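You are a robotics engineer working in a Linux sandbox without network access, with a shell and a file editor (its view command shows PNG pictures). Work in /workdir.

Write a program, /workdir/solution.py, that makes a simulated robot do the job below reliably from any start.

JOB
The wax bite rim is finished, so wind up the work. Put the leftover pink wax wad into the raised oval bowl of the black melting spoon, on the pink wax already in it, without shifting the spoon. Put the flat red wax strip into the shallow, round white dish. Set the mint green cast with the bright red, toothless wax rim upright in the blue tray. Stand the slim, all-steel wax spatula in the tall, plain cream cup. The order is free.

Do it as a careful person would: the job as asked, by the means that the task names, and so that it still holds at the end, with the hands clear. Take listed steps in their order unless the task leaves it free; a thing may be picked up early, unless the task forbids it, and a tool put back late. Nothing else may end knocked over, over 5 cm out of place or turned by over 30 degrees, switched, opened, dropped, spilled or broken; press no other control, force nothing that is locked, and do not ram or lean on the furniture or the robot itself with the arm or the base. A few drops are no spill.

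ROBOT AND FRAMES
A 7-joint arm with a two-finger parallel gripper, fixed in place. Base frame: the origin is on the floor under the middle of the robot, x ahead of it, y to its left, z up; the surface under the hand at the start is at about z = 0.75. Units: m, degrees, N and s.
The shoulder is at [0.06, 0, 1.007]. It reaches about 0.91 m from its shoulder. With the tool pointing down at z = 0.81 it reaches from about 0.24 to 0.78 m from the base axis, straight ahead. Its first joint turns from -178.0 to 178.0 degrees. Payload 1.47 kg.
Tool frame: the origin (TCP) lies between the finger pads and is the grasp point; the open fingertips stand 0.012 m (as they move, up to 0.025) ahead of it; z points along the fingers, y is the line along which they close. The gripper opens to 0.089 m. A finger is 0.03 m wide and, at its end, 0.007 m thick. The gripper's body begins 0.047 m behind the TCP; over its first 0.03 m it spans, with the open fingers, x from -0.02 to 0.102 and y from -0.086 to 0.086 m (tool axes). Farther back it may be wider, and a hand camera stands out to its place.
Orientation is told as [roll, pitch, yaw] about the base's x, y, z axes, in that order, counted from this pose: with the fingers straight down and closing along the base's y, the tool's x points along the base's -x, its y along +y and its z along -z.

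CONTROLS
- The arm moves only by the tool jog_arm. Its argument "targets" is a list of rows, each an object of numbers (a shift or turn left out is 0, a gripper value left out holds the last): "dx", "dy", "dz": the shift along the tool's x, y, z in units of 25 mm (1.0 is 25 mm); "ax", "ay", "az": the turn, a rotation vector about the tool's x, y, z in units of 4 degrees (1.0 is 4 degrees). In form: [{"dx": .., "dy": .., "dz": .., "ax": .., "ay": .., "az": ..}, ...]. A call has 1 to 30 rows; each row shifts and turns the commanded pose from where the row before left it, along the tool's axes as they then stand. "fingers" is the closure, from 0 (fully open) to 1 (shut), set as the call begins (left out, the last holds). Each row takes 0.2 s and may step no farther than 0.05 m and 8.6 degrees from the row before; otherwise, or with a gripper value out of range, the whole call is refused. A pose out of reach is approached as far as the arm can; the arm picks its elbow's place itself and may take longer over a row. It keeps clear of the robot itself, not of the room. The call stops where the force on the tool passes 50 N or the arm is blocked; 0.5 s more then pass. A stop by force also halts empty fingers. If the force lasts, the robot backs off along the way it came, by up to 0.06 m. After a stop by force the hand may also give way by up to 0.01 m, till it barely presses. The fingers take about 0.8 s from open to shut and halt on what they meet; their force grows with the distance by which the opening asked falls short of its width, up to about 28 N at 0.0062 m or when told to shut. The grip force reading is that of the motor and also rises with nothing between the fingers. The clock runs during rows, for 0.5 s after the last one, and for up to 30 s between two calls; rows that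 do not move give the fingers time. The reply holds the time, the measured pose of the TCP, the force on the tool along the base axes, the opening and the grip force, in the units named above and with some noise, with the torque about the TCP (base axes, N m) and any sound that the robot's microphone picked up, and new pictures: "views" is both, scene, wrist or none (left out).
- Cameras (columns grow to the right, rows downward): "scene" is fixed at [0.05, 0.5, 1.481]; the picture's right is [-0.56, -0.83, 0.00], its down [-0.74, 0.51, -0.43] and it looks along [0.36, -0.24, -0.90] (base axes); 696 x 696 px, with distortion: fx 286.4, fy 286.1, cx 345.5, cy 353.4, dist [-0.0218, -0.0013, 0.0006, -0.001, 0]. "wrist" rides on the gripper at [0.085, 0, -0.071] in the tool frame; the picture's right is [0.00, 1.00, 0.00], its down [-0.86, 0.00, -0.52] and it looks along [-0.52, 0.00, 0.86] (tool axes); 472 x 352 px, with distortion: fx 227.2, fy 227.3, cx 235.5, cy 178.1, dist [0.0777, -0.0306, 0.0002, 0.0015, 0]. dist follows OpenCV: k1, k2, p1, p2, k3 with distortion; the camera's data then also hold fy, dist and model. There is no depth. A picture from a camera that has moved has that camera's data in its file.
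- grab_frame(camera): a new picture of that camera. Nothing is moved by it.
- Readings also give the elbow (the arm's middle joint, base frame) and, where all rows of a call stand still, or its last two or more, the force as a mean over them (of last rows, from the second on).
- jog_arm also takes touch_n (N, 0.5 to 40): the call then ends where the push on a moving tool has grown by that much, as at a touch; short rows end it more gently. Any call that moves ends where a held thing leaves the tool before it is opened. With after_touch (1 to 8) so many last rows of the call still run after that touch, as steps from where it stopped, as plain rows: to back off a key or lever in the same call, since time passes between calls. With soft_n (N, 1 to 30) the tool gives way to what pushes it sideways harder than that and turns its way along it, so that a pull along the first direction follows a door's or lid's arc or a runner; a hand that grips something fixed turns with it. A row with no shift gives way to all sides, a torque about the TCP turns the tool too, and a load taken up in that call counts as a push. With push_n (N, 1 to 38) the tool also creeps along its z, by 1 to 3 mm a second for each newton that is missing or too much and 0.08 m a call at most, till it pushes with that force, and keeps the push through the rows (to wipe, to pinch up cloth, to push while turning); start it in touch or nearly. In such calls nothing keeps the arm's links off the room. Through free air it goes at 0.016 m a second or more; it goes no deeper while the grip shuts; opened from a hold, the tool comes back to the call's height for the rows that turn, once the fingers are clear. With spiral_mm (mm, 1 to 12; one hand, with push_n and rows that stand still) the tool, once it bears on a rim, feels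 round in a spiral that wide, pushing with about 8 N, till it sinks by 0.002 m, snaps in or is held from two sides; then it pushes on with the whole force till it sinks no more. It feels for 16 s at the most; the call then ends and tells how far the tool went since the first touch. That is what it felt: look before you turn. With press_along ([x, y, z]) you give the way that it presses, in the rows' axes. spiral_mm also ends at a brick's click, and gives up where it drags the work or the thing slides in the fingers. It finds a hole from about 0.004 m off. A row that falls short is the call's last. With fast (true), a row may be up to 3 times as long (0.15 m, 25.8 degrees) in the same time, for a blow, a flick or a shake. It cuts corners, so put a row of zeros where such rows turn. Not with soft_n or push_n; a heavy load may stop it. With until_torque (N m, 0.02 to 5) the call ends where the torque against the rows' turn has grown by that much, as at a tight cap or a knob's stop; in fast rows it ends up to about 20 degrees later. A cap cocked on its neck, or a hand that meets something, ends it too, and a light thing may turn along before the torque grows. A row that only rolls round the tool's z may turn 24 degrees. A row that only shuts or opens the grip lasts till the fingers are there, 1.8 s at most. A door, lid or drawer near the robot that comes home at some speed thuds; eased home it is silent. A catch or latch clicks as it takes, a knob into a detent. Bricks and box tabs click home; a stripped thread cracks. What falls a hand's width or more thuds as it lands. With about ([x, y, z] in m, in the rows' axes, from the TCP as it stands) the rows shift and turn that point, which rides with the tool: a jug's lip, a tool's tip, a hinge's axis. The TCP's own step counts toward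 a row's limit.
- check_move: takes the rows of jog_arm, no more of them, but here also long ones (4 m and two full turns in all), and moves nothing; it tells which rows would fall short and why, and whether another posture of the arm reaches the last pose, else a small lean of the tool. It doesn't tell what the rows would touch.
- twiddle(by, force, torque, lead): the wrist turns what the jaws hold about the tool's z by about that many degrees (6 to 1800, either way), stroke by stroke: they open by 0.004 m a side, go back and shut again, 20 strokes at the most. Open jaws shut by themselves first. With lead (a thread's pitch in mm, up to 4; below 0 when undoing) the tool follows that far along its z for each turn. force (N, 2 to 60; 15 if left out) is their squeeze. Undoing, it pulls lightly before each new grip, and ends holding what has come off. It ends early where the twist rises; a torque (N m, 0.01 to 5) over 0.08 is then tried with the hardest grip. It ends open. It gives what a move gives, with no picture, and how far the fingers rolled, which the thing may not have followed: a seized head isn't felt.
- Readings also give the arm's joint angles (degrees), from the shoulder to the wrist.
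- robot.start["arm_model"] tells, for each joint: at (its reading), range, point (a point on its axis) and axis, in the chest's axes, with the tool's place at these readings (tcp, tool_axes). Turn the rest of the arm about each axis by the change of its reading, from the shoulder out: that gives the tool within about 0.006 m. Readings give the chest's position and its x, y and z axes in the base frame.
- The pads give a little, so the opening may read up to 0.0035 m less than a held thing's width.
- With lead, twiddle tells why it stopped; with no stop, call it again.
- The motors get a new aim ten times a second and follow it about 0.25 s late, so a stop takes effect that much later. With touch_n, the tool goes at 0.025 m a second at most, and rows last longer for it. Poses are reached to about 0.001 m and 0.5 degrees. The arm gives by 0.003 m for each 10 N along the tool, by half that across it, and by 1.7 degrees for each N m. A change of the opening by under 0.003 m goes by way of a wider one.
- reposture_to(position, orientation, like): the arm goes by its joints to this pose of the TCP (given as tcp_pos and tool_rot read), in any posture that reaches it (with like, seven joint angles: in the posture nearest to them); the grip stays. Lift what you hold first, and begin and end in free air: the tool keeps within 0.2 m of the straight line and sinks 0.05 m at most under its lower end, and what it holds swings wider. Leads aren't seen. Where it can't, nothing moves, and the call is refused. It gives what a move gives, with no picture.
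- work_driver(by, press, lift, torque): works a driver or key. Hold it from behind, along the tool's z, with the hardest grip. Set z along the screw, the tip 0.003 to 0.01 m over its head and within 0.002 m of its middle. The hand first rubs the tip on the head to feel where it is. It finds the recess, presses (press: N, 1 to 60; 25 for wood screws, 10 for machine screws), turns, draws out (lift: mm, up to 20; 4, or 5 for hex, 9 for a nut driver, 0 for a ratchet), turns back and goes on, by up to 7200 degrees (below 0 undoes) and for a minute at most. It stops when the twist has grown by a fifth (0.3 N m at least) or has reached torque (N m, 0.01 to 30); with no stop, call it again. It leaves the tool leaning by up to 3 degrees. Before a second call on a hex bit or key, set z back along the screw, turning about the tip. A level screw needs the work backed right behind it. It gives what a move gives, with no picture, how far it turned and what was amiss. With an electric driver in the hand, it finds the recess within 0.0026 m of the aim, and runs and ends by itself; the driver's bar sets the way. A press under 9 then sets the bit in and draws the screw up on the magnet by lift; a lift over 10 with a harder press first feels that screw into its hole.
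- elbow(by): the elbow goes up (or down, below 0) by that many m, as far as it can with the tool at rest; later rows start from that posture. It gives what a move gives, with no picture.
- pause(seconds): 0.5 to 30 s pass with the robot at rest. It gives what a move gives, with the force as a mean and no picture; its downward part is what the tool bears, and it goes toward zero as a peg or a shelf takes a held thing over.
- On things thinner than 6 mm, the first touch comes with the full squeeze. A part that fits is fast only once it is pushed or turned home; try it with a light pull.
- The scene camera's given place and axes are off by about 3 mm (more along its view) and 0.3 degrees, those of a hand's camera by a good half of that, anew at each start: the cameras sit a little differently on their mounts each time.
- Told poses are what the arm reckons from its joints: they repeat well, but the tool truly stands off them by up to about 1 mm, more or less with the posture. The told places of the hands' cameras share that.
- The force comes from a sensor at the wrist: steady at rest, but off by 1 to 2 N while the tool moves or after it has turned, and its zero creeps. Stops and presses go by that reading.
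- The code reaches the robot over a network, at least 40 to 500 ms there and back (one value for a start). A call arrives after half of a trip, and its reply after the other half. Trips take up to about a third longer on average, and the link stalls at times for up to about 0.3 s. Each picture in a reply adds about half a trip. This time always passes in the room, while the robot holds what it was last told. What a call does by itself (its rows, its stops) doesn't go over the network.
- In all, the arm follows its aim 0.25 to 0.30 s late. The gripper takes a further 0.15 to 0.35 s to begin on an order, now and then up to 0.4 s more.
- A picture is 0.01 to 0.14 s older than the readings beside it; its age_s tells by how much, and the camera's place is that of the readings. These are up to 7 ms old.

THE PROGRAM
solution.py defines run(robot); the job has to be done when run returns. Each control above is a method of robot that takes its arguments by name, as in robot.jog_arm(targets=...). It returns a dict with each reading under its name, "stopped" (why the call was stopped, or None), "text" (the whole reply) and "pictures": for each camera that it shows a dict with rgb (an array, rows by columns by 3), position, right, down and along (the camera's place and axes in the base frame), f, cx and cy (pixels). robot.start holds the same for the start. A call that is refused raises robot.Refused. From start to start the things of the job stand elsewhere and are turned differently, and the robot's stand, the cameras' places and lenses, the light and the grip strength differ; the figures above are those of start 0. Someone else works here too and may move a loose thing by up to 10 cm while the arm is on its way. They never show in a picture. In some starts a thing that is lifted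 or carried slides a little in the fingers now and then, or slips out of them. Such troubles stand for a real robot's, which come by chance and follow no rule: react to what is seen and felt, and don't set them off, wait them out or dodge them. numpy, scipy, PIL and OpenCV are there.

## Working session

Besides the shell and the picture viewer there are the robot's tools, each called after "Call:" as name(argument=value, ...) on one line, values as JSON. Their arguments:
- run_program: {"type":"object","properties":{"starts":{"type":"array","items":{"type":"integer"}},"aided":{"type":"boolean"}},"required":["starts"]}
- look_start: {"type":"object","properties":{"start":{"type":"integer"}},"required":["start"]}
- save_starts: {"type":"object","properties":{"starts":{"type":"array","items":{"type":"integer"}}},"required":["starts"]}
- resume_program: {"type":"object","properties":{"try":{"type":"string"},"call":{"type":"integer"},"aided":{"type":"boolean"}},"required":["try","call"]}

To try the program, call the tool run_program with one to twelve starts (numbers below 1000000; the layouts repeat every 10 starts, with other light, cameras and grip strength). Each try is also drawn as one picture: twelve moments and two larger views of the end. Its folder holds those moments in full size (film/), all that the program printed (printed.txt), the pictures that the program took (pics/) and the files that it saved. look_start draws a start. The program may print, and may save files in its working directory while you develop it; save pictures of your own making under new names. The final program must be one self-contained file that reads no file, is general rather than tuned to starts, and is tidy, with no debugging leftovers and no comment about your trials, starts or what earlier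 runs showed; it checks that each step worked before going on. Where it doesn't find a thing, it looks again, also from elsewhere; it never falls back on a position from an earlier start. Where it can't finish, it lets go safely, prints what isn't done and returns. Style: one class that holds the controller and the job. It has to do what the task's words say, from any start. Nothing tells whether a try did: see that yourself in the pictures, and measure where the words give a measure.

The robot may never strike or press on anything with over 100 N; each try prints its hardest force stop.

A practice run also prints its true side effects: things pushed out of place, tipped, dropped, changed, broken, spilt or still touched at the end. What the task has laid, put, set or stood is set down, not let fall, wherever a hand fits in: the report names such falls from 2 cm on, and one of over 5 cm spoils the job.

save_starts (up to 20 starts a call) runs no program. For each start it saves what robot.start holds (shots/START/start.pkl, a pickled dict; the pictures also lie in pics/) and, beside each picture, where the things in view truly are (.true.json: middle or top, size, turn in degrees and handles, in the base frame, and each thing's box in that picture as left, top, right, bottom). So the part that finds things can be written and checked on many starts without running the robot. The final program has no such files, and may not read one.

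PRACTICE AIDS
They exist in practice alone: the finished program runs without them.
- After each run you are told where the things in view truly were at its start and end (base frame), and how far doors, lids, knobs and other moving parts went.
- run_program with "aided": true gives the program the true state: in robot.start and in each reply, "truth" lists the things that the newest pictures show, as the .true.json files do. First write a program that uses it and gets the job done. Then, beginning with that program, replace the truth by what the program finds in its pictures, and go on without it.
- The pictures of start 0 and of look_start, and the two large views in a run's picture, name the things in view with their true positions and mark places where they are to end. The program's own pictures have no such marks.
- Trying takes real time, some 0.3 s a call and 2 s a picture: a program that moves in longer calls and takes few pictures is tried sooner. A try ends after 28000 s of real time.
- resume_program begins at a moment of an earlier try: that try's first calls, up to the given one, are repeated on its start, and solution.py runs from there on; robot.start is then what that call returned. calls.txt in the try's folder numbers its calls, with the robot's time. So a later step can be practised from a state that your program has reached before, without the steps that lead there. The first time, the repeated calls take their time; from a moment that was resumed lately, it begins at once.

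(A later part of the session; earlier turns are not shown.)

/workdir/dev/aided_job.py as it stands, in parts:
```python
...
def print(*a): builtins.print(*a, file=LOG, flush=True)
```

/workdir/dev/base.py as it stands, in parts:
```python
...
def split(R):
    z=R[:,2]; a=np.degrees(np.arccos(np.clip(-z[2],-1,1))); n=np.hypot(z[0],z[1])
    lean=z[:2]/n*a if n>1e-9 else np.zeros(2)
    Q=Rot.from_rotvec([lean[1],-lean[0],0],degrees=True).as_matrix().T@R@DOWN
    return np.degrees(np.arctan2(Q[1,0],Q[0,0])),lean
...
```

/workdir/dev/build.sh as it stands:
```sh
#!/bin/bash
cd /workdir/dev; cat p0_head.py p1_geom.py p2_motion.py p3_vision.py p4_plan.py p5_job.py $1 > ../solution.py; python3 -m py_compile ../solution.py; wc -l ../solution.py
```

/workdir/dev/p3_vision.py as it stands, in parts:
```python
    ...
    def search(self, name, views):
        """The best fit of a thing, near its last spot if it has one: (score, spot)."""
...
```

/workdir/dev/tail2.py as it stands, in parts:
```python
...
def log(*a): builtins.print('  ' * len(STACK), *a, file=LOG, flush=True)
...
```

Call:
run_program(starts=[21,25,26,27], aided=true)

```text
start 21: the program ran to its end; ended at 288 s after 155 calls; force stops 0; side effects: none; picture: runs/010_start21/film.png
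truly, at the start (base frame, m): pink wax wad middle [0.209, 0.356, 0.76], turned 165.0 degrees; melting spoon bowl top [0.422, 0.388, 0.815], turned -45.0 degrees; red wax strip middle [0.331, 0.276, 0.752], turned 138.0 degrees; white plastic dish middle [0.178, 0.768, 0.758], turned -5.0 degrees; mint cast with wax rim middle [0.42, 0.618, 0.766], turned 147.0 degrees; finished tray top [0.028, 0.646, 0.754], turned -104.0 degrees; steel wax spatula middle [0.611, 0.482, 0.754], turned -137.0 degrees; instrument cup middle [0.502, 0.296, 0.798], turned 78.0 degrees; blue job tray middle [0.028, 0.646, 0.765], turned -104.0 degrees
truly, at the end (base frame, m): pink wax wad middle [0.422, 0.39, 0.828], turned -132.0 degrees; melting spoon bowl top [0.422, 0.388, 0.815], turned -45.0 degrees; red wax strip middle [0.176, 0.765, 0.756], turned 171.0 degrees; white plastic dish middle [0.177, 0.766, 0.758], turned -6.0 degrees; mint cast with wax rim middle [0.031, 0.645, 0.769], turned 77.0 degrees; finished tray top [0.028, 0.646, 0.754], turned -104.0 degrees; steel wax spatula middle [0.494, 0.314, 0.831], turned 105.0 degrees; instrument cup middle [0.502, 0.296, 0.798], turned 78.0 degrees; blue job tray middle [0.028, 0.646, 0.765], turned -104.0 degrees; wax melting spoon middle [0.387, 0.419, 0.787], turned -45.0 degrees
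truly, parts that move: tooth case lid turns from 0 (shut) to 150 (open) degrees: -0 at the start, -0 to -0 on the way, -0 at the end; tooth case lid turns from 0 (shut) to 150 (open) degrees: -0 at the start, -0 to -0 on the way, -0 at the end; tooth case lid turns from 0 (shut) to 150 (open) degrees: -0 at the start, -0 to -0 on the way, -0 at the end; tooth case lid turns from 0 (shut) to 150 (open) degrees: -0 at the start, -0 to -0 on the way, -0 at the end; tooth case lid turns from 0 (shut) to 150 (open) degrees: -0 at the start, -0 to -0 on the way, -0 at the end; tooth case lid turns from 0 (shut) to 150 (open) degrees: -0 at the start, -0 to -0 on the way, -0 at the end; tooth case lid turns from 0 (shut) to 150 (open) degrees: -0 at the start, -0 to -0 on the way, -0 at the end; tooth case lid turns from 0 (shut) to 150 (open) degrees: -0 at the start, -0 to -0 on the way, -0 at the end

start 25: the program ran to its end; ended at 346 s after 187 calls; force stops 0; side effects: none; picture: runs/010_start25/film.png
truly, at the start (base frame, m): pink wax wad middle [0.298, 0.51, 0.76], turned -51.0 degrees; melting spoon bowl top [0.422, 0.317, 0.815], turned -45.0 degrees; red wax strip middle [0.428, 0.393, 0.752], turned -64.0 degrees; white plastic dish middle [0.23, 0.717, 0.758], turned -97.0 degrees; mint cast with wax rim middle [0.419, 0.526, 0.766], turned 79.0 degrees; finished tray top [0.109, 0.518, 0.754], turned 34.0 degrees; steel wax spatula middle [0.526, 0.41, 0.754], turned 153.0 degrees; instrument cup middle [0.479, 0.234, 0.798], turned -135.0 degrees
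truly, at the end (base frame, m): pink wax wad middle [0.424, 0.318, 0.828], turned -133.0 degrees; melting spoon bowl top [0.422, 0.317, 0.815], turned -45.0 degrees; red wax strip middle [0.229, 0.717, 0.756], turned -43.0 degrees; white plastic dish middle [0.23, 0.717, 0.758], turned -97.0 degrees; mint cast with wax rim middle [0.109, 0.516, 0.769], turned 126.0 degrees; finished tray top [0.109, 0.518, 0.754], turned 34.0 degrees; steel wax spatula middle [0.475, 0.254, 0.831], turned -79.0 degrees; instrument cup middle [0.479, 0.234, 0.798], turned -135.0 degrees; blue job tray middle [0.109, 0.518, 0.765], turned 34.0 degrees; wax melting spoon middle [0.387, 0.349, 0.787], turned -45.0 degrees; yellow note middle [0.406, 0.715, 1.027], turned -45.0 degrees; beige note middle [0.488, 0.633, 1.012], turned -45.0 degrees
truly, parts that move: tooth case lid turns from 0 (shut) to 150 (open) degrees: -0 at the start, -0 to -0 on the way, -0 at the end; tooth case lid turns from 0 (shut) to 150 (open) degrees: -0 at the start, -0 to -0 on the way, -0 at the end; tooth case lid turns from 0 (shut) to 150 (open) degrees: -0 at the start, -0 to -0 on the way, -0 at the end; tooth case lid turns from 0 (shut) to 150 (open) degrees: -0 at the start, -0 to -0 on the way, -0 at the end; tooth case lid turns from 0 (shut) to 150 (open) degrees: -0 at the start, -0 to -0 on the way, -0 at the end; tooth case lid turns from 0 (shut) to 150 (open) degrees: -0 at the start, -0 to -0 on the way, -0 at the end; tooth case lid turns from 0 (shut) to 150 (open) degrees: -0 at the start, -0 to -0 on the way, -0 at the end; tooth case lid turns from 0 (shut) to 150 (open) degrees: -0 at the start, -0 to -0 on the way, -0 at the end

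start 26: the program ran to its end; ended at 282 s after 174 calls; force stops 0; side effects: none; picture: runs/010_start26/film.png
truly, at the start (base frame, m): pink wax wad middle [0.264, 0.4, 0.76], turned 60.0 degrees; melting spoon bowl top [0.422, 0.317, 0.815], turned -45.0 degrees; red wax strip middle [0.305, 0.441, 0.752], turned -112.0 degrees; white plastic dish middle [0.22, 0.716, 0.758], turned -116.0 degrees; mint cast with wax rim middle [0.449, 0.505, 0.766], turned 28.0 degrees; finished tray top [0.116, 0.496, 0.754], turned -21.0 degrees; steel wax spatula middle [0.542, 0.363, 0.754], turned 125.0 degrees; instrument cup middle [0.424, 0.15, 0.798], turned 91.0 degrees; wax melting spoon middle [0.387, 0.349, 0.787], turned -45.0 degrees; torch head middle [0.725, 0.265, 0.828], turned -45.0 degrees
truly, at the end (base frame, m): pink wax wad middle [0.421, 0.318, 0.828], turned 50.0 degrees; melting spoon bowl top [0.422, 0.317, 0.815], turned -45.0 degrees; red wax strip middle [0.219, 0.711, 0.756], turned -103.0 degrees; white plastic dish middle [0.22, 0.717, 0.758], turned -116.0 degrees; mint cast with wax rim middle [0.116, 0.494, 0.769], turned 69.0 degrees; finished tray top [0.116, 0.496, 0.754], turned -21.0 degrees; steel wax spatula middle [0.417, 0.17, 0.831], turned 107.0 degrees; instrument cup middle [0.424, 0.15, 0.798], turned 91.0 degrees; blue job tray middle [0.116, 0.496, 0.765], turned -21.0 degrees; wax melting spoon middle [0.387, 0.349, 0.787], turned -45.0 degrees; yellow note middle [0.406, 0.715, 1.027], turned -45.0 degrees; beige note middle [0.488, 0.633, 1.012], turned -45.0 degrees; cream note middle [0.539, 0.571, 1.012], turned -45.0 degrees
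truly, parts that move: tooth case lid turns from 0 (shut) to 150 (open) degrees: -0 at the start, -0 to -0 on the way, -0 at the end; tooth case lid turns from 0 (shut) to 150 (open) degrees: -0 at the start, -0 to -0 on the way, -0 at the end; tooth case lid turns from 0 (shut) to 150 (open) degrees: -0 at the start, -0 to -0 on the way, -0 at the end; tooth case lid turns from 0 (shut) to 150 (open) degrees: -0 at the start, -0 to -0 on the way, -0 at the end; tooth case lid turns from 0 (shut) to 150 (open) degrees: -0 at the start, -0 to -0 on the way, -0 at the end; tooth case lid turns from 0 (shut) to 150 (open) degrees: -0 at the start, -0 to -0 on the way, -0 at the end; tooth case lid turns from 0 (shut) to 150 (open) degrees: -0 at the start, -0 to -0 on the way, -0 at the end

start 27: the program ran to its end; ended at 314 s after 153 calls; force stops 0; side effects: none; picture: runs/010_start27/film.png
truly, at the start (base frame, m): pink wax wad middle [0.363, 0.269, 0.76], turned -74.0 degrees; melting spoon bowl top [0.523, -0.025, 0.815], turned -90.0 degrees; red wax strip middle [0.381, 0.067, 0.752], turned 93.0 degrees; white plastic dish middle [0.66, 0.386, 0.758], turned -123.0 degrees; mint cast with wax rim middle [0.672, 0.202, 0.766], turned -5.0 degrees; finished tray top [0.424, 0.458, 0.754], turned -100.0 degrees; steel wax spatula middle [0.63, -0.07, 0.754], turned -97.0 degrees; instrument cup middle [0.448, -0.158, 0.798], turned -102.0 degrees; wax melting spoon middle [0.52, 0.023, 0.787], turned -90.0 degrees; white note middle [0.791, -0.137, 1.012], turned -90.0 degrees; cream note middle [0.785, 0.072, 1.012], turned -90.0 degrees; beige note middle [0.793, 0.153, 1.012], turned -90.0 degrees; torch head middle [0.7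, -0.276, 0.828], turned -90.0 degrees; wick holder middle [0.765, -0.019, 0.777], turned -90.0 degrees; cream study cast middle [0.887, -0.011, 1.074], turned -76.0 degrees; oilcloth mat middle [0.734, 0.03, 0.75], turned -90.0 degrees
truly, at the end (base frame, m): red wax strip middle [0.661, 0.384, 0.756], turned 123.0 degrees; white plastic dish middle [0.66, 0.386, 0.758], turned -123.0 degrees; mint cast with wax rim middle [0.426, 0.457, 0.769], turned -9.0 degrees; finished tray top [0.424, 0.458, 0.754], turned -100.0 degrees; blue job tray middle [0.424, 0.458, 0.765], turned -100.0 degrees
truly, parts that move: tooth case lid turns from 0 (shut) to 150 (open) degrees: -0 at the start, -0 to -0 on the way, -0 at the end; tooth case lid turns from 0 (shut) to 150 (open) degrees: -0 at the start, -0 to -0 on the way, -0 at the end; tooth case lid turns from 0 (shut) to 150 (open) degrees: -0 at the start, -0 to -0 on the way, -0 at the end; tooth case lid turns from 0 (shut) to 150 (open) degrees: -0 at the start, -0 to -0 on the way, -0 at the end; tooth case lid turns from 0 (shut) to 150 (open) degrees: -0 at the start, -0 to -0 on the way, -0 at the end; tooth case lid turns from 0 (shut) to 150 (open) degrees: -0 at the start, -0 to -0 on the way, -0 at the end; tooth case lid turns from 0 (shut) to 150 (open) degrees: -0 at the start, -0 to -0 on the way, -0 at the end
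```

```bash
cd /workdir/dev && cat > lq.sh <<'E'
#!/bin/bash
# only what is unusual
for d in /workdir/runs/$1*; do echo "== $(basename $d) $(cat $d/printed.txt | head -c 300)"; python - $d/log.txt <<'P'
import sys,re,numpy as np
for l in open(sys.argv[1]):
    l=l.strip()
    if l.startswith('>>'):
        v=[np.array(x.replace(',',' ').split(),float) for x in re.findall(r'\[([^\]]*)\]',l)]
        if ('wax' in l) and np.linalg.norm(v[0]-v[1])<0.009: continue
        print(l[:l.index('tcp')])
    elif re.search(r'!!|False|END|PINCH|draw_out  ->|lay_back',l) and not l.startswith(('search','!! travel failed 0.0x')): print(l[:120].replace('the commanded pose is',''))
P
done
E
chmod +x lq.sh; ./lq.sh 010; ./build.sh tail2.py
```

```text
== 010_start21 
END ['cast', 'spatula', 'strip', 'wad'] 288.1 cpu 22.945698243
== 010_start25 
way 0 of 422 cost 6.8 spin -21 lean 0 gap 0.072 w 0.046 PINCH x -0.012
can_carry  -> False z 0.7742 gap 0.0465
draw_out  -> True z 0.8257 gap 0.0605
>> moved 200.3 pink wax wad [0.298 0.51  0.76 ] [0.253 0.535 0.76 ] 
still_there wad -> False z 0.78 gap 0.0515
reach_round wad -> False z 0.78 gap 0.0515
pick wad -> False z 0.8352 gap 0.0515
END ['cast', 'spatula', 'strip', 'wad'] 346.0 cpu 30.446642295
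== 010_start26 
still_there dish -> False z 0.7879 gap 0.0125
still_there dish -> False z 0.7879 gap 0.0125
still_there dish -> False z 0.7892 gap 0.0125
END ['cast', 'spatula', 'strip', 'wad'] 281.6 cpu 23.103040149
== 010_start27 
END ['cast', 'spatula', 'strip', 'wad'] 313.6 cpu 22.644294527
1347 ../solution.py
```

Call:
run_program(starts=[30,32,33,34,38,39], aided=true)

```text
start 30: the program ran to its end; ended at 613 s after 336 calls; force stops 0; side effects: none; picture: runs/011_start30/film.png
truly, at the start (base frame, m): pink wax wad middle [0.216, 0.509, 0.76], turned -164.0 degrees; melting spoon bowl top [0.387, 0.282, 0.815], turned -45.0 degrees; red wax strip middle [0.53, 0.187, 0.752], turned -142.0 degrees; white plastic dish middle [0.222, 0.628, 0.758], turned -131.0 degrees; mint cast with wax rim middle [0.391, 0.453, 0.766], turned 59.0 degrees; finished tray top [0.018, 0.598, 0.754], turned 141.0 degrees; steel wax spatula middle [0.517, 0.339, 0.754], turned -21.0 degrees; instrument cup middle [0.361, 0.089, 0.798], turned -114.0 degrees; torch head middle [0.69, 0.23, 0.828], turned -45.0 degrees; white note middle [0.656, 0.392, 1.012], turned -45.0 degrees; alcohol torch bottle middle [0.689, 0.231, 0.807], turned -45.0 degrees; wax melting spoon middle [0.351, 0.313, 0.787], turned -45.0 degrees
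truly, at the end (base frame, m): pink wax wad middle [0.373, 0.287, 0.828], turned -131.0 degrees; melting spoon bowl top [0.374, 0.285, 0.815], turned -49.0 degrees; red wax strip middle [0.222, 0.626, 0.756], turned 76.0 degrees; white plastic dish middle [0.222, 0.628, 0.758], turned -131.0 degrees; mint cast with wax rim middle [0.017, 0.598, 0.769], turned -39.0 degrees; finished tray top [0.018, 0.598, 0.754], turned 141.0 degrees; steel wax spatula middle [0.367, 0.075, 0.826], turned -71.0 degrees; instrument cup middle [0.361, 0.089, 0.798], turned -114.0 degrees; blue job tray middle [0.018, 0.598, 0.765], turned 141.0 degrees; wax melting spoon middle [0.341, 0.319, 0.787], turned -49.0 degrees; yellow note middle [0.37, 0.679, 1.027], turned -45.0 degrees; beige note middle [0.452, 0.598, 1.012], turned -45.0 degrees
truly, parts that move: tooth case lid turns from 0 (shut) to 150 (open) degrees: -0 at the start, -0 to -0 on the way, -0 at the end; tooth case lid turns from 0 (shut) to 150 (open) degrees: -0 at the start, -0 to -0 on the way, -0 at the end; tooth case lid turns from 0 (shut) to 150 (open) degrees: -0 at the start, -0 to -0 on the way, -0 at the end; tooth case lid turns from 0 (shut) to 150 (open) degrees: -0 at the start, -0 to -0 on the way, -0 at the end; tooth case lid turns from 0 (shut) to 150 (open) degrees: -0 at the start, -0 to -0 on the way, -0 at the end; tooth case lid turns from 0 (shut) to 150 (open) degrees: -0 at the start, -0 to -0 on the way, -0 at the end; tooth case lid turns from 0 (shut) to 150 (open) degrees: -0 at the start, -0 to -0 on the way, -0 at the end; tooth case lid turns from 0 (shut) to 150 (open) degrees: -0 at the start, -0 to -0 on the way, -0 at the end

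start 32: the program ran to its end; ended at 517 s after 258 calls; force stops 0; side effects: none; picture: runs/011_start32/film.png
truly, at the start (base frame, m): pink wax wad middle [0.326, 0.186, 0.76], turned 91.0 degrees; melting spoon bowl top [0.387, 0.352, 0.815], turned -45.0 degrees; red wax strip middle [0.226, 0.301, 0.752], turned 141.0 degrees; white plastic dish middle [0.146, 0.761, 0.758], turned 15.0 degrees; mint cast with wax rim middle [0.399, 0.601, 0.766], turned 0.0 degrees; finished tray top [0.117, 0.479, 0.754], turned 84.0 degrees; steel wax spatula middle [0.455, 0.455, 0.754], turned 133.0 degrees; instrument cup middle [0.426, 0.216, 0.798], turned -72.0 degrees; white note middle [0.656, 0.462, 1.012], turned -45.0 degrees; cream note middle [0.504, 0.606, 1.012], turned -45.0 degrees; wax melting spoon middle [0.351, 0.384, 0.787], turned -45.0 degrees; beige note middle [0.452, 0.669, 1.012], turned -45.0 degrees; torch head middle [0.69, 0.3, 0.828], turned -45.0 degrees; cream study cast middle [0.635, 0.62, 1.074], turned -31.0 degrees; wick holder middle [0.554, 0.528, 0.777], turned -45.0 degrees; oilcloth mat middle [0.498, 0.541, 0.75], turned -45.0 degrees
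truly, at the end (base frame, m): pink wax wad middle [0.386, 0.352, 0.828], turned 49.0 degrees; melting spoon bowl top [0.387, 0.352, 0.815], turned -45.0 degrees; red wax strip middle [0.143, 0.755, 0.756], turned 52.0 degrees; white plastic dish middle [0.146, 0.761, 0.758], turned 15.0 degrees; mint cast with wax rim middle [0.116, 0.478, 0.769], turned -6.0 degrees; finished tray top [0.117, 0.479, 0.754], turned 84.0 degrees; steel wax spatula middle [0.414, 0.232, 0.832], turned 122.0 degrees; instrument cup middle [0.426, 0.216, 0.798], turned -72.0 degrees; blue job tray middle [0.117, 0.479, 0.765], turned 84.0 degrees; wax melting spoon middle [0.351, 0.384, 0.787], turned -45.0 degrees; beige note middle [0.452, 0.669, 1.012], turned -45.0 degrees; yellow note middle [0.371, 0.75, 1.027], turned -45.0 degrees; cream note middle [0.504, 0.606, 1.012], turned -45.0 degrees
truly, parts that move: tooth case lid turns from 0 (shut) to 150 (open) degrees: -0 at the start, -0 to -0 on the way, -0 at the end; tooth case lid turns from 0 (shut) to 150 (open) degrees: -0 at the start, -0 to -0 on the way, -0 at the end; tooth case lid turns from 0 (shut) to 150 (open) degrees: -0 at the start, -0 to -0 on the way, -0 at the end; tooth case lid turns from 0 (shut) to 150 (open) degrees: -0 at the start, -0 to -0 on the way, -0 at the end; tooth case lid turns from 0 (shut) to 150 (open) degrees: -0 at the start, -0 to -0 on the way, -0 at the end; tooth case lid turns from 0 (shut) to 150 (open) degrees: -0 at the start, -0 to -0 on the way, -0 at the end; tooth case lid turns from 0 (shut) to 150 (open) degrees: -0 at the start, -0 to -0 on the way, -0 at the end; tooth case lid turns from 0 (shut) to 150 (open) degrees: -0 at the start, -0 to -0 on the way, -0 at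 the end

start 33: the program ran to its end; ended at 568 s after 304 calls; force stops 0; side effects: none; picture: runs/011_start33/film.png
truly, at the start (base frame, m): pink wax wad middle [0.149, 0.301, 0.76], turned 55.0 degrees; melting spoon bowl top [0.387, 0.282, 0.815], turned -45.0 degrees; red wax strip middle [0.409, 0.145, 0.752], turned -120.0 degrees; white plastic dish middle [0.209, 0.672, 0.758], turned -11.0 degrees; mint cast with wax rim middle [0.407, 0.521, 0.766], turned 171.0 degrees; finished tray top [0.116, 0.45, 0.754], turned -170.0 degrees; steel wax spatula middle [0.474, 0.363, 0.754], turned 111.0 degrees; instrument cup middle [0.528, 0.189, 0.798], turned -121.0 degrees; blue job tray middle [0.116, 0.45, 0.765], turned -170.0 degrees; yellow note middle [0.37, 0.679, 1.027], turned -45.0 degrees; wax melting spoon middle [0.351, 0.313, 0.787], turned -45.0 degrees; beige note middle [0.452, 0.598, 1.012], turned -45.0 degrees; cream note middle [0.504, 0.536, 1.012], turned -45.0 degrees
truly, at the end (base frame, m): pink wax wad middle [0.374, 0.277, 0.828], turned 37.0 degrees; melting spoon bowl top [0.376, 0.276, 0.815], turned -53.0 degrees; red wax strip middle [0.208, 0.675, 0.756], turned -72.0 degrees; white plastic dish middle [0.209, 0.672, 0.758], turned -11.0 degrees; mint cast with wax rim middle [0.116, 0.452, 0.769], turned 99.0 degrees; finished tray top [0.116, 0.45, 0.754], turned -170.0 degrees; steel wax spatula middle [0.54, 0.173, 0.831], turned -42.0 degrees; instrument cup middle [0.528, 0.189, 0.798], turned -121.0 degrees; blue job tray middle [0.116, 0.45, 0.765], turned -170.0 degrees; wax melting spoon middle [0.346, 0.313, 0.787], turned -53.0 degrees; yellow note middle [0.37, 0.679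, 1.027], turned -45.0 degrees; beige note middle [0.452, 0.598, 1.012], turned -45.0 degrees; cream note middle [0.504, 0.536, 1.012], turned -45.0 degrees
truly, parts that move: tooth case lid turns from 0 (shut) to 150 (open) degrees: -0 at the start, -0 to -0 on the way, -0 at the end; tooth case lid turns from 0 (shut) to 150 (open) degrees: -0 at the start, -0 to -0 on the way, -0 at the end; tooth case lid turns from 0 (shut) to 150 (open) degrees: -0 at the start, -0 to -0 on the way, -0 at the end; tooth case lid turns from 0 (shut) to 150 (open) degrees: -0 at the start, -0 to -0 on the way, -0 at the end; tooth case lid turns from 0 (shut) to 150 (open) degrees: -0 at the start, -0 to -0 on the way, -0 at the end; tooth case lid turns from 0 (shut) to 150 (open) degrees: -0 at the start, -0 to -0 on the way, -0 at the end; tooth case lid turns from 0 (shut) to 150 (open) degrees: -0 at the start, -0 to -0 on the way, -0 at the end; tooth case lid turns from 0 (shut) to 150 (open) degrees: -0 at the start, -0 to -0 on the way, -0 at the end

start 34: the program ran to its end; ended at 446 s after 244 calls; force stops 0; side effects: none; picture: runs/011_start34/film.png
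truly, at the start (base frame, m): pink wax wad middle [0.346, 0.427, 0.76], turned -71.0 degrees; melting spoon bowl top [0.458, 0.282, 0.815], turned -45.0 degrees; red wax strip middle [0.44, 0.188, 0.752], turned -112.0 degrees; white plastic dish middle [0.275, 0.714, 0.758], turned 142.0 degrees; mint cast with wax rim middle [0.411, 0.547, 0.766], turned 73.0 degrees; finished tray top [0.124, 0.639, 0.754], turned 29.0 degrees; steel wax spatula middle [0.605, 0.301, 0.754], turned -57.0 degrees; instrument cup middle [0.498, 0.136, 0.798], turned 4.0 degrees; wax melting spoon middle [0.422, 0.313, 0.787], turned -45.0 degrees
truly, at the end (base frame, m): pink wax wad middle [0.462, 0.288, 0.828], turned 54.0 degrees; melting spoon bowl top [0.463, 0.289, 0.815], turned -38.0 degrees; red wax strip middle [0.276, 0.711, 0.756], turned -76.0 degrees; white plastic dish middle [0.275, 0.713, 0.758], turned 142.0 degrees; mint cast with wax rim middle [0.125, 0.641, 0.769], turned 119.0 degrees; finished tray top [0.124, 0.639, 0.754], turned 29.0 degrees; steel wax spatula middle [0.504, 0.123, 0.826], turned -57.0 degrees; instrument cup middle [0.498, 0.136, 0.798], turned 4.0 degrees; blue job tray middle [0.124, 0.639, 0.765], turned 29.0 degrees; wax melting spoon middle [0.424, 0.316, 0.787], turned -38.0 degrees
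truly, parts that move: tooth case lid turns from 0 (shut) to 150 (open) degrees: -0 at the start, -0 to -0 on the way, -0 at the end; tooth case lid turns from 0 (shut) to 150 (open) degrees: -0 at the start, -0 to -0 on the way, -0 at the end; tooth case lid turns from 0 (shut) to 150 (open) degrees: -0 at the start, -0 to -0 on the way, -0 at the end; tooth case lid turns from 0 (shut) to 150 (open) degrees: -0 at the start, -0 to -0 on the way, -0 at the end; tooth case lid turns from 0 (shut) to 150 (open) degrees: -0 at the start, -0 to -0 on the way, -0 at the end; tooth case lid turns from 0 (shut) to 150 (open) degrees: -0 at the start, -0 to -0 on the way, -0 at the end; tooth case lid turns from 0 (shut) to 150 (open) degrees: -0 at the start, -0 to -0 on the way, -0 at the end; tooth case lid turns from 0 (shut) to 150 (open) degrees: -0 at the start, -0 to -0 on the way, -0 at the end

start 38: the program ran to its end; ended at 1303 s after 745 calls; force stops 0; side effects: wax spoon was pushed out of place; picture: runs/011_start38/film.png
truly, at the start (base frame, m): pink wax wad middle [0.359, 0.228, 0.76], turned 115.0 degrees; melting spoon bowl top [0.523, -0.075, 0.815], turned -90.0 degrees; red wax strip middle [0.366, -0.083, 0.752], turned 155.0 degrees; white plastic dish middle [0.632, 0.297, 0.758], turned 4.0 degrees; mint cast with wax rim middle [0.653, 0.104, 0.766], turned 53.0 degrees; finished tray top [0.455, 0.451, 0.754], turned -169.0 degrees; steel wax spatula middle [0.649, -0.126, 0.754], turned 94.0 degrees; instrument cup middle [0.534, -0.223, 0.798], turned 151.0 degrees; yellow note middle [0.792, 0.218, 1.027], turned -90.0 degrees; beige note middle [0.793, 0.103, 1.012], turned -90.0 degrees; blue job tray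 middle [0.455, 0.451, 0.765], turned -169.0 degrees; cream note middle [0.785, 0.022, 1.012], turned -90.0 degrees; wax melting spoon middle [0.52, -0.027, 0.787], turned -90.0 degrees
truly, at the end (base frame, m): pink wax wad middle [0.53, -0.117, 0.762], turned -16.0 degrees; melting spoon bowl top [0.532, -0.08, 0.764], turned -93.0 degrees; red wax strip middle [0.53, -0.054, 0.752], turned 139.0 degrees; white plastic dish middle [0.632, 0.297, 0.758], turned 4.0 degrees; mint cast with wax rim middle [0.454, 0.45, 0.769], turned -169.0 degrees; finished tray top [0.455, 0.451, 0.754], turned -169.0 degrees; instrument cup middle [0.534, -0.223, 0.798], turned 151.0 degrees; blue job tray middle [0.455, 0.451, 0.765], turned -169.0 degrees
truly, parts that move: tooth case lid turns from 0 (shut) to 150 (open) degrees: -0 at the start, -0 to -0 on the way, -0 at the end; tooth case lid turns from 0 (shut) to 150 (open) degrees: -0 at the start, -0 to -0 on the way, -0 at the end; tooth case lid turns from 0 (shut) to 150 (open) degrees: -0 at the start, -0 to -0 on the way, -0 at the end; tooth case lid turns from 0 (shut) to 150 (open) degrees: -0 at the start, -0 to -0 on the way, -0 at the end; tooth case lid turns from 0 (shut) to 150 (open) degrees: -0 at the start, -0 to -0 on the way, -0 at the end; tooth case lid turns from 0 (shut) to 150 (open) degrees: -0 at the start, -0 to -0 on the way, -0 at the end; tooth case lid turns from 0 (shut) to 150 (open) degrees: -0 at the start, -0 to -0 on the way, -0 at the end; tooth case lid turns from 0 (shut) to 150 (open) degrees: -0 at the start, -0 to -0 on the way, -0 at the end
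Not done: the strip was not seen in the dish.
Not done: the wad was not seen in the bowl.

start 39: the program ran to its end; ended at 508 s after 255 calls; force stops 0; side effects: none; picture: runs/011_start39/film.png
truly, at the start (base frame, m): pink wax wad middle [0.544, 0.256, 0.76], turned 119.0 degrees; melting spoon bowl top [0.493, 0.317, 0.815], turned -45.0 degrees; red wax strip middle [0.364, 0.46, 0.752], turned 161.0 degrees; white plastic dish middle [0.275, 0.703, 0.758], turned 131.0 degrees; mint cast with wax rim middle [0.519, 0.479, 0.766], turned -131.0 degrees; finished tray top [0.129, 0.6, 0.754], turned -93.0 degrees; steel wax spatula middle [0.638, 0.39, 0.754], turned 140.0 degrees; instrument cup middle [0.406, 0.219, 0.798], turned 127.0 degrees; wax melting spoon middle [0.457, 0.349, 0.787], turned -45.0 degrees; cream note middle [0.61, 0.571, 1.012], turned -45.0 degrees; beige note middle [0.558, 0.633, 1.012], turned -45.0 degrees; white note middle [0.762, 0.427, 1.012], turned -45.0 degrees; yellow note middle [0.476, 0.715, 1.027], turned -45.0 degrees; oilcloth mat middle [0.604, 0.506, 0.75], turned -45.0 degrees; wick holder middle [0.66, 0.492, 0.777], turned -45.0 degrees; steel spirit lamp middle [0.66, 0.492, 0.767], turned -45.0 degrees
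truly, at the end (base frame, m): pink wax wad middle [0.49, 0.319, 0.828], turned 42.0 degrees; melting spoon bowl top [0.493, 0.317, 0.815], turned -45.0 degrees; red wax strip middle [0.273, 0.702, 0.756], turned -167.0 degrees; white plastic dish middle [0.276, 0.703, 0.758], turned 131.0 degrees; mint cast with wax rim middle [0.128, 0.598, 0.769], turned 179.0 degrees; finished tray top [0.129, 0.6, 0.754], turned -93.0 degrees; steel wax spatula middle [0.415, 0.207, 0.826], turned 129.0 degrees; instrument cup middle [0.406, 0.219, 0.798], turned 127.0 degrees; blue job tray middle [0.129, 0.6, 0.765], turned -93.0 degrees
truly, parts that move: tooth case lid turns from 0 (shut) to 150 (open) degrees: -0 at the start, -0 to -0 on the way, -0 at the end; tooth case lid turns from 0 (shut) to 150 (open) degrees: -0 at the start, -0 to -0 on the way, -0 at the end; tooth case lid turns from 0 (shut) to 150 (open) degrees: -0 at the start, -0 to -0 on the way, -0 at the end; tooth case lid turns from 0 (shut) to 150 (open) degrees: -0 at the start, -0 to -0 on the way, -0 at the end; tooth case lid turns from 0 (shut) to 150 (open) degrees: -0 at the start, -0 to -0 on the way, -0 at the end; tooth case lid turns from 0 (shut) to 150 (open) degrees: -0 at the start, -0 to -0 on the way, -0 at the end; tooth case lid turns from 0 (shut) to 150 (open) degrees: -0 at the start, -0 to -0 on the way, -0 at the end; tooth case lid turns from 0 (shut) to 150 (open) degrees: -0 at the start, -0 to -0 on the way, -0 at the end
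```

```bash
cd /workdir/dev && ./build.sh >/dev/null; for s in 30 32 33 34 39; do ./lq.sh 011_start$s | grep -v can_carry; done; ./lq.sh 011_start38 | head -24
```

```text
== 011_start30 
!! STAGE cast d 0.009 -0.002 cost 3.6 [0.184 0.12 ] [  0.609   0.339 205.597]
!! STAGED cast
draw_out  -> True z 0.8302 gap 0.0765
!! 150.3 stopped in row 30: the held thing left the tool;  [0.0271, 0.5829, 0.8739] 0.0
!! travel failed 0.05233246726393485 [63.1, 32.4, 37.0, 95.3, -21.8, 60.1, -120.7]
put  -> False z 0.8739 gap 0.0
!! NO WAY 0
!! STAGE strip d 0.053 -0.018 cost 3.4 [ 0.097 -0.069] [4.14000e-01 2.67000e-01 3.55866e+02]
>> moved 242.2 melting spoon bowl [0.387 0.282 0.815] [0.395 0.276 0.801] 
>> moved 245.0 melting spoon bowl [0.395 0.276 0.801] [0.396 0.27  0.765] 
>> moved 246.7 melting spoon bowl [0.396 0.27  0.765] [0.374 0.285 0.815] 
>> moved 246.7 red wax strip [0.413 0.267 0.773] [0.454 0.282 0.752] 
!! STAGED strip
!! 288.5 stopped in row 20: the held thing left the tool;  [0.2213, 0.6295, 0.8426] 0.0
!! travel failed 0.03176631831975233 [97.9, 47.6, -33.5, 75.3, 26.5, 65.0, -13.7]
put  -> False z 0.8426 gap 0.0
way 0 of 19 cost 15.5 spin 98 lean 50 gap 0.052 w 0.026 PINCH x 0.000
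!! NO WAY 0
way 0 of 30 cost 12.9 spin -105 lean 40 gap 0.066 w 0.040 PINCH x 0.001
way 0 of 3 cost 11.7 spin 121 lean 40 gap 0.066 w 0.040 PINCH x 0.001
!! STAGE wad d 0.041 -0.020 cost 12.9 [ 0.073 -0.078] [  0.391   0.278 203.16 ]
>> moved 362.0 pink wax wad [0.216 0.509 0.76 ] [0.176 0.55  0.76 ] 
reach_round wad -> False z 0.7943 gap 0.0659
pick wad -> False z 0.8255 gap 0.0659
way 0 of 69 cost 10.2 spin -48 lean 22 gap 0.066 w 0.040 PINCH x -0.003
!! NO WAY 0
way 0 of 195 cost 6.4 spin 59 lean 0 gap 0.066 w 0.040 PINCH x 0.009
way 0 of 3 cost 6.6 spin -67 lean 0 gap 0.066 w 0.040 PINCH x 0.009
!! STAGE wad d 0.007 0.007 cost 6.4 [-0.228  0.058] [  0.275   0.587 218.216]
!! STAGED wad
!! STAGE spatula d 0.009 0.009 cost 5.6 [-0.365  0.069] [ 0.185  0.691 67.116]
!! STAGED spatula
END ['cast', 'spatula', 'strip', 'wad'] 612.7 cpu 71.019699286
== 011_start32 
!! STAGE cast d 0.026 -0.001 cost 3.3 [ 0.051 -0.023] [  0.412   0.4   157.408]
!! STAGED cast
draw_out  -> True z 0.8273 gap 0.074
!! STAGE strip d 0.012 0.012 cost 4.9 [ 0.122 -0.187] [3.47000e-01 2.34000e-01 2.73871e+02]
!! STAGED strip
!! 278.4 stopped in row 22: the held thing left the tool;  [0.147, 0.7655, 0.8251] 0.0
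!! travel failed 0.0008400147333903972 [74.4, 64.9, 21.2, 46.9, -22.7, 56.0, 8.2]
put  -> False z 0.8251 gap 0.0
!! NO WAY 0
!! NO WAY 0
way 0 of 61 cost 7.9 spin 56 lean 0 gap 0.066 w 0.040 PINCH x 0.009
!! NO WAY 0
>> moved 414.7 pink wax wad [0.388 0.352 0.841] [0.386 0.352 0.828] 
!! NO WAY 0
END ['cast', 'spatula', 'strip', 'wad'] 516.9 cpu 55.387997814
== 011_start33 
!! STAGE cast d 0.028 -0.020 cost 3.3 [ 0.084 -0.045] [4.19000e-01 2.91000e-01 3.14028e+02]
>> moved 60.7 melting spoon bowl [0.387 0.282 0.815] [0.399 0.27  0.787] 
>> moved 64.2 mint cast with wax rim [0.426 0.299 0.803] [0.423 0.295 0.782] 
!! STAGED cast
>> moved 74.8 melting spoon bowl [0.399 0.27  0.787] [0.398 0.26  0.764] 
>> moved 92.3 melting spoon bowl [0.398 0.26  0.764] [0.397 0.26  0.768] 
>> moved 96.7 melting spoon bowl [0.397 0.26  0.768] [0.376 0.276 0.815] 
>> moved 102.7 mint cast with wax rim [0.41  0.372 0.783] [0.407 0.368 0.766] 
draw_out  -> True z 0.8303 gap 0.0767
way 0 of 4 cost 17.9 spin -159 lean 30 gap 0.023 w 0.012 PINCH x -0.006
way 0 of 3 cost 9.8 spin -140 lean 30 gap 0.038 w 0.012 PINCH x -0.006
!! STAGE strip d 0.029 -0.017 cost 17.9 [ 0.047 -0.101] [ 0.354  0.278 63.199]
>> moved 162.3 red wax strip [0.409 0.145 0.752] [0.447 0.193 0.752] 
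>> moved 163.4 red wax strip [0.447 0.193 0.752] [0.469 0.221 0.752] 
still_there strip -> False z 0.8262 gap 0.0375
pick strip -> False z 0.8262 gap 0.0375
!! NO WAY 0
!! NO WAY 0
!! NO WAY 0
!! NO WAY 0
way 0 of 24 cost 11.7 spin -143 lean 30 gap 0.072 w 0.046 PINCH x 0.011
!! NO WAY 0
!! NO WAY 0
way 0 of 226 cost 9.1 spin -58 lean 15 gap 0.072 w 0.046 PINCH x -0.008
draw_out  -> True z 0.8281 gap 0.0605
way 0 of 15 cost 15.4 spin 181 lean 30 gap 0.066 w 0.040 PINCH x -0.000
!! NO WAY 0
!! STAGE wad d 0.012 0.012 cost 6.0 [0.046 0.09 ] [ 0.488  0.414 66.142]
!! STAGED wad
>> moved 398.3 pink wax wad [0.376 0.278 0.837] [0.374 0.277 0.828] 
way 0 of 87 cost 10.6 spin 53 lean 30 gap 0.032 w 0.006 PINCH x 0.023
way 0 of 3 cost 15.6 spin -115 lean 30 gap 0.032 w 0.006 PINCH x 0.023
!! STAGE spatula d 0.009 0.009 cost 10.6 [-0.022 -0.138] [  0.279   0.301 101.853]
!! STAGED spatula
pick spatula -> False z 0.8279 gap 0.0167
END ['cast', 'spatula', 'strip', 'wad'] 568.3 cpu 77.454970895
== 011_start34 
!! NO WAY 0
!! NO WAY 0
!! NO WAY 0
!! NO WAY 0
!! NO WAY 0
!! NO WAY 0
!! NO WAY 0
way 0 of 21 cost 10.5 spin 5 lean 30 gap 0.038 w 0.012 PINCH x -0.006
!! NO WAY 0
!! NO WAY 0
!! NO WAY 0
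!! NO WAY 0
pick strip -> False z 0.8281 gap 0.044
way 0 of 64 cost 9.4 spin 168 lean 5 gap 0.044 w 0.026 PINCH x -0.014
way 0 of 3 cost 7.7 spin -34 lean 5 gap 0.052 w 0.026 PINCH x -0.014
!! STAGE wad d 0.029 -0.012 cost 9.4 [ 0.055 -0.107] [  0.427   0.27  204.647]
>> moved 248.1 melting spoon bowl [0.458 0.282 0.815] [0.463 0.289 0.815] 
!! STAGED wad
draw_out  -> True z 0.8328 gap 0.0384
!! NO WAY 0
END ['cast', 'spatula', 'strip', 'wad'] 446.1 cpu 71.5555551
== 011_start39 
!! STAGE cast d 0.009 -0.003 cost 3.4 [0.066 0.049] [  0.581   0.406 126.147]
!! STAGED cast
!! NO WAY 0
!! NO WAY 0
way 0 of 25 cost 9.4 spin -156 lean 10 gap 0.072 w 0.046 PINCH x 0.011
way 0 of 3 cost 7.8 spin 194 lean 10 gap 0.072 w 0.046 PINCH x 0.011
!! STAGE strip d 0.008 0.008 cost 9.4 [0.15  0.101] [  0.677   0.383 146.266]
!! STAGED strip
way 0 of 69 cost 8.7 spin -156 lean 10 gap 0.072 w 0.046 PINCH x 0.011
draw_out  -> True z 0.8278 gap 0.0605
>> moved 272.0 red wax strip [0.623 0.289 0.752] [0.606 0.203 0.752] 
still_there strip -> False z 0.7764 gap 0.0376
reach_round strip -> False z 0.7764 gap 0.0376
pick strip -> False z 0.8297 gap 0.0376
!! NO WAY 0
!! NO WAY 0
!! NO WAY 0
!! NO WAY 0
way 0 of 91 cost 7.3 spin -17 lean 0 gap 0.052 w 0.026 PINCH x -0.014
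!! NO WAY 0
way 0 of 4 cost 18.1 spin -118 lean 30 gap 0.037 w 0.026 PINCH x -0.005
!! NO WAY 0
!! NO WAY 0
way 0 of 102 cost 8.4 spin 72 lean 22 gap 0.032 w 0.006 PINCH x 0.026
!! NO WAY 0
END ['cast', 'spatula', 'strip', 'wad'] 508.2 cpu 62.799635113
== 011_start38 Not done: the strip was not seen in the dish.
Not done: the wad was not seen in the bowl.
!! NO WAY 0
!! NO WAY 0
!! STAGE cast d 0.010 0.010 cost 3.4 [0.197 0.009] [ 0.607 -0.201 48.888]
!! STAGED cast
!! STAGE strip d 0.048 -0.013 cost 3.2 [ 0.078 -0.105] [ 4.93000e-01 -8.30000e-02  1.80957e+02]
>> moved 153.9 melting spoon bowl [ 0.523 -0.075  0.815] [ 0.521 -0.088  0.794] 
>> moved 156.3 melting spoon bowl [ 0.521 -0.088  0.794] [ 0.526 -0.083  0.764] 
>> moved 157.9 melting spoon bowl [ 0.526 -0.083  0.764] [ 0.532 -0.057  0.815] 
>> moved 157.9 red wax strip [ 0.495 -0.083  0.779] [ 0.481 -0.103  0.752] 
!! STAGED strip
>> moved 192.4 red wax strip [ 0.481 -0.103  0.752] [ 0.531 -0.053  0.752] 
still_there strip -> False z 0.7769 gap 0.0445
reach_round strip -> False z 0.7769 gap 0.0445
pick strip -> False z 0.8312 gap 0.0445
way 0 of 60 cost 13.2 spin -46 lean 40 gap 0.044 w 0.012 PINCH x -0.003
pick strip -> False z 0.8208 gap 0.044
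way 0 of 62 cost 13.3 spin -7 lean 30 gap 0.050 w 0.012 PINCH x -0.006
pick strip -> False z 0.8268 gap 0.0501
way 0 of 62 cost 13.5 spin 148 lean 40 gap 0.038 w 0.012 PINCH x 0.003
pick strip -> False z 0.8211 gap 0.0381
way 0 of 37 cost 14.6 spin 148 lean 40 gap 0.038 w 0.012 PINCH x 0.003
pick strip -> False z 0.8207 gap 0.0381
```

```bash
cd /workdir/runs; grep -B9 'pick spatula -> False' 011_start33/log.txt | sed 's/^ *//'; echo; grep -B12 'pick strip -> False' 011_start34/log.txt| sed 's/^ *//'; echo; sed -n '/cost 13.2 spin -46/,$p' 011_start38/log.txt | grep -vE 'search|fit|\.\.\. t|locate' | head -50| sed 's/^ *//' | cut -c1-120; echo; grep -A12 '150.3 stopped' 011_start30/log.txt| sed 's/^ *//' | cut -c1-100
```

```text
locate spatula -> True z 0.9002 gap 0.0888
way 0 of 112 cost 5.2 spin -131 lean 15 gap 0.017 w 0.006 firm x -0.029
pick spatula ... t 463.7
fit spatula (1.036 [0.2777, 0.2984, 99.125]) #50
still_there spatula -> True z 0.8313 gap 0.0167
feel  -> True z 0.7783 gap 0.0167
fit spatula (1.011 [0.2784, 0.297, 99.125]) #51
still_there spatula -> True z 0.7783 gap 0.0167
reach_round spatula -> True z 0.7783 gap 0.0167
pick spatula -> False z 0.8279 gap 0.0167

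locate strip ... t 130.5
search strip (0.928 [0.4412, 0.187, 67.5]) #16
locate strip -> True z 0.8997 gap 0.0888
way 0 of 351 cost 4.1 spin -128 lean 5 gap 0.044 w 0.012 firm x 0.019
pick strip ... t 135.0
fit strip (0.980 [0.4386, 0.1886, 67.5]) #17
still_there strip -> True z 0.8301 gap 0.044
feel  -> True z 0.7759 gap 0.044
fit strip (0.961 [0.4379, 0.1883, 69.0]) #18
still_there strip -> True z 0.7778 gap 0.044
reach_round strip -> True z 0.7778 gap 0.044
>> moved 160.1 red wax strip [0.442 0.188 0.753] [0.439 0.188 0.752] tcp [0.4501, 0.207, 0.7803]
pick strip -> False z 0.8281 gap 0.044

way 0 of 60 cost 13.2 spin -46 lean 40 gap 0.044 w 0.012 PINCH x -0.003
still_there strip -> True z 0.821 gap 0.044
feel  -> True z 0.7781 gap 0.044
still_there strip -> True z 0.7793 gap 0.044
reach_round strip -> True z 0.7793 gap 0.044
pick strip -> False z 0.8208 gap 0.044
way 0 of 62 cost 13.3 spin -7 lean 30 gap 0.050 w 0.012 PINCH x -0.006
still_there strip -> True z 0.8259 gap 0.0501
feel  -> True z 0.7775 gap 0.0501
still_there strip -> True z 0.7796 gap 0.0501
reach_round strip -> True z 0.7796 gap 0.0501
pick strip -> False z 0.8268 gap 0.0501
way 0 of 62 cost 13.5 spin 148 lean 40 gap 0.038 w 0.012 PINCH x 0.003
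still_there strip -> True z 0.8207 gap 0.0375
feel  -> True z 0.7783 gap 0.0375
still_there strip -> True z 0.7796 gap 0.0375
reach_round strip -> True z 0.7796 gap 0.0375
pick strip -> False z 0.8211 gap 0.0381
way 0 of 37 cost 14.6 spin 148 lean 40 gap 0.038 w 0.012 PINCH x 0.003
still_there strip -> True z 0.8205 gap 0.0375
feel  -> True z 0.7784 gap 0.0375
still_there strip -> True z 0.7794 gap 0.0375
reach_round strip -> True z 0.7794 gap 0.0375
pick strip -> False z 0.8207 gap 0.0381
way 0 of 62 cost 14.4 spin -45 lean 40 gap 0.044 w 0.012 PINCH x -0.003
still_there strip -> True z 0.8207 gap 0.044
feel  -> True z 0.7778 gap 0.044
still_there strip -> True z 0.7801 gap 0.044
reach_round strip -> True z 0.7801 gap 0.044
pick strip -> False z 0.8208 gap 0.0437
way 0 of 55 cost 11.2 spin -101 lean 30 gap 0.066 w 0.040 PINCH x -0.000
way 0 of 3 cost 10.0 spin 72 lean 30 gap 0.066 w 0.040 PINCH x -0.000
!! STAGE wad d 0.010 -0.016 cost 11.2 [ 0.074 -0.083] [ 5.15000e-01 -7.80000e-02  1.57698e+02]
still_there wad -> True z 0.8312 gap 0.0661
still_there wad -> True z 0.784 gap 0.0661
reach_round wad -> True z 0.784 gap 0.0661
!! 467.1 stopped in row 3: the held thing left the tool; the commanded pose is  [0.352, 0.2405, 0.7836] 0.0
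>> moved 467.1 pink wax wad [0.359 0.228 0.76 ] [0.367 0.197 0.76 ] tcp [0.352, 0.2405, 0.7836]
pick wad -> False z 0.831 gap 0.0655
way 0 of 44 cost 8.9 spin -119 lean 10 gap 0.052 w 0.026 PINCH x -0.014
way 0 of 3 cost 7.5 spin 64 lean 10 gap 0.052 w 0.026 PINCH x -0.014
!! STAGE wad d 0.007 -0.015 cost 8.9 [ 0.087 -0.071] [ 5.2700e-01 -9.1000e-02  2.2762e+02]
still_there wad -> True z 0.8364 gap 0.0515
still_there wad -> True z 0.7824 gap 0.0515
reach_round wad -> True z 0.7824 gap 0.0515
wad_edge  -> 0.008 z 0.7824 gap 0.0235
pick wad -> True z 0.7824 gap 0.0235
>> moved 512.6 melting spoon bowl [ 0.532 -0.057  0.815] [ 0.531 -0.067  0.801] tcp [0.5094, -0.1119, 0.8366]
>> moved 515.6 melting spoon bowl [ 0.531 -0.067  0.801] [ 0.532 -0.08   0.764] tcp [0.513, -0.1065, 0.7978]
>> moved 517.4 pink wax wad [ 0.528 -0.092  0.775] [ 0.53  -0.117  0.763] tcp [0.513, -0.1065, 0.7978]

!! 150.3 stopped in row 30: the held thing left the tool; the commanded pose is [0.0271, 0.5829, 0.8
!! travel failed 0.05233246726393485 [63.1, 32.4, 37.0, 95.3, -21.8, 60.1, -120.7]
put  -> False z 0.8739 gap 0.0
locate cast ... t 150.3
search cast (1.000 [0.0949, 0.4918, 297.0]) #16
search cast (0.979 [0.0954, 0.4887, 298.5]) #17
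locate cast -> True z 0.8993 gap 0.089
way 0 of 257 cost 1.2 spin 32 lean 0 gap 0.089 w 0.063 firm x -0.007
pick cast ... t 159.2
fit cast (1.000 [0.0944, 0.4905, 298.5]) #18
still_there cast -> True z 0.8308 gap 0.089
fit cast (1.000 [0.0935, 0.4922, 292.5]) #19
still_there cast -> True z 0.7755 gap 0.089
```

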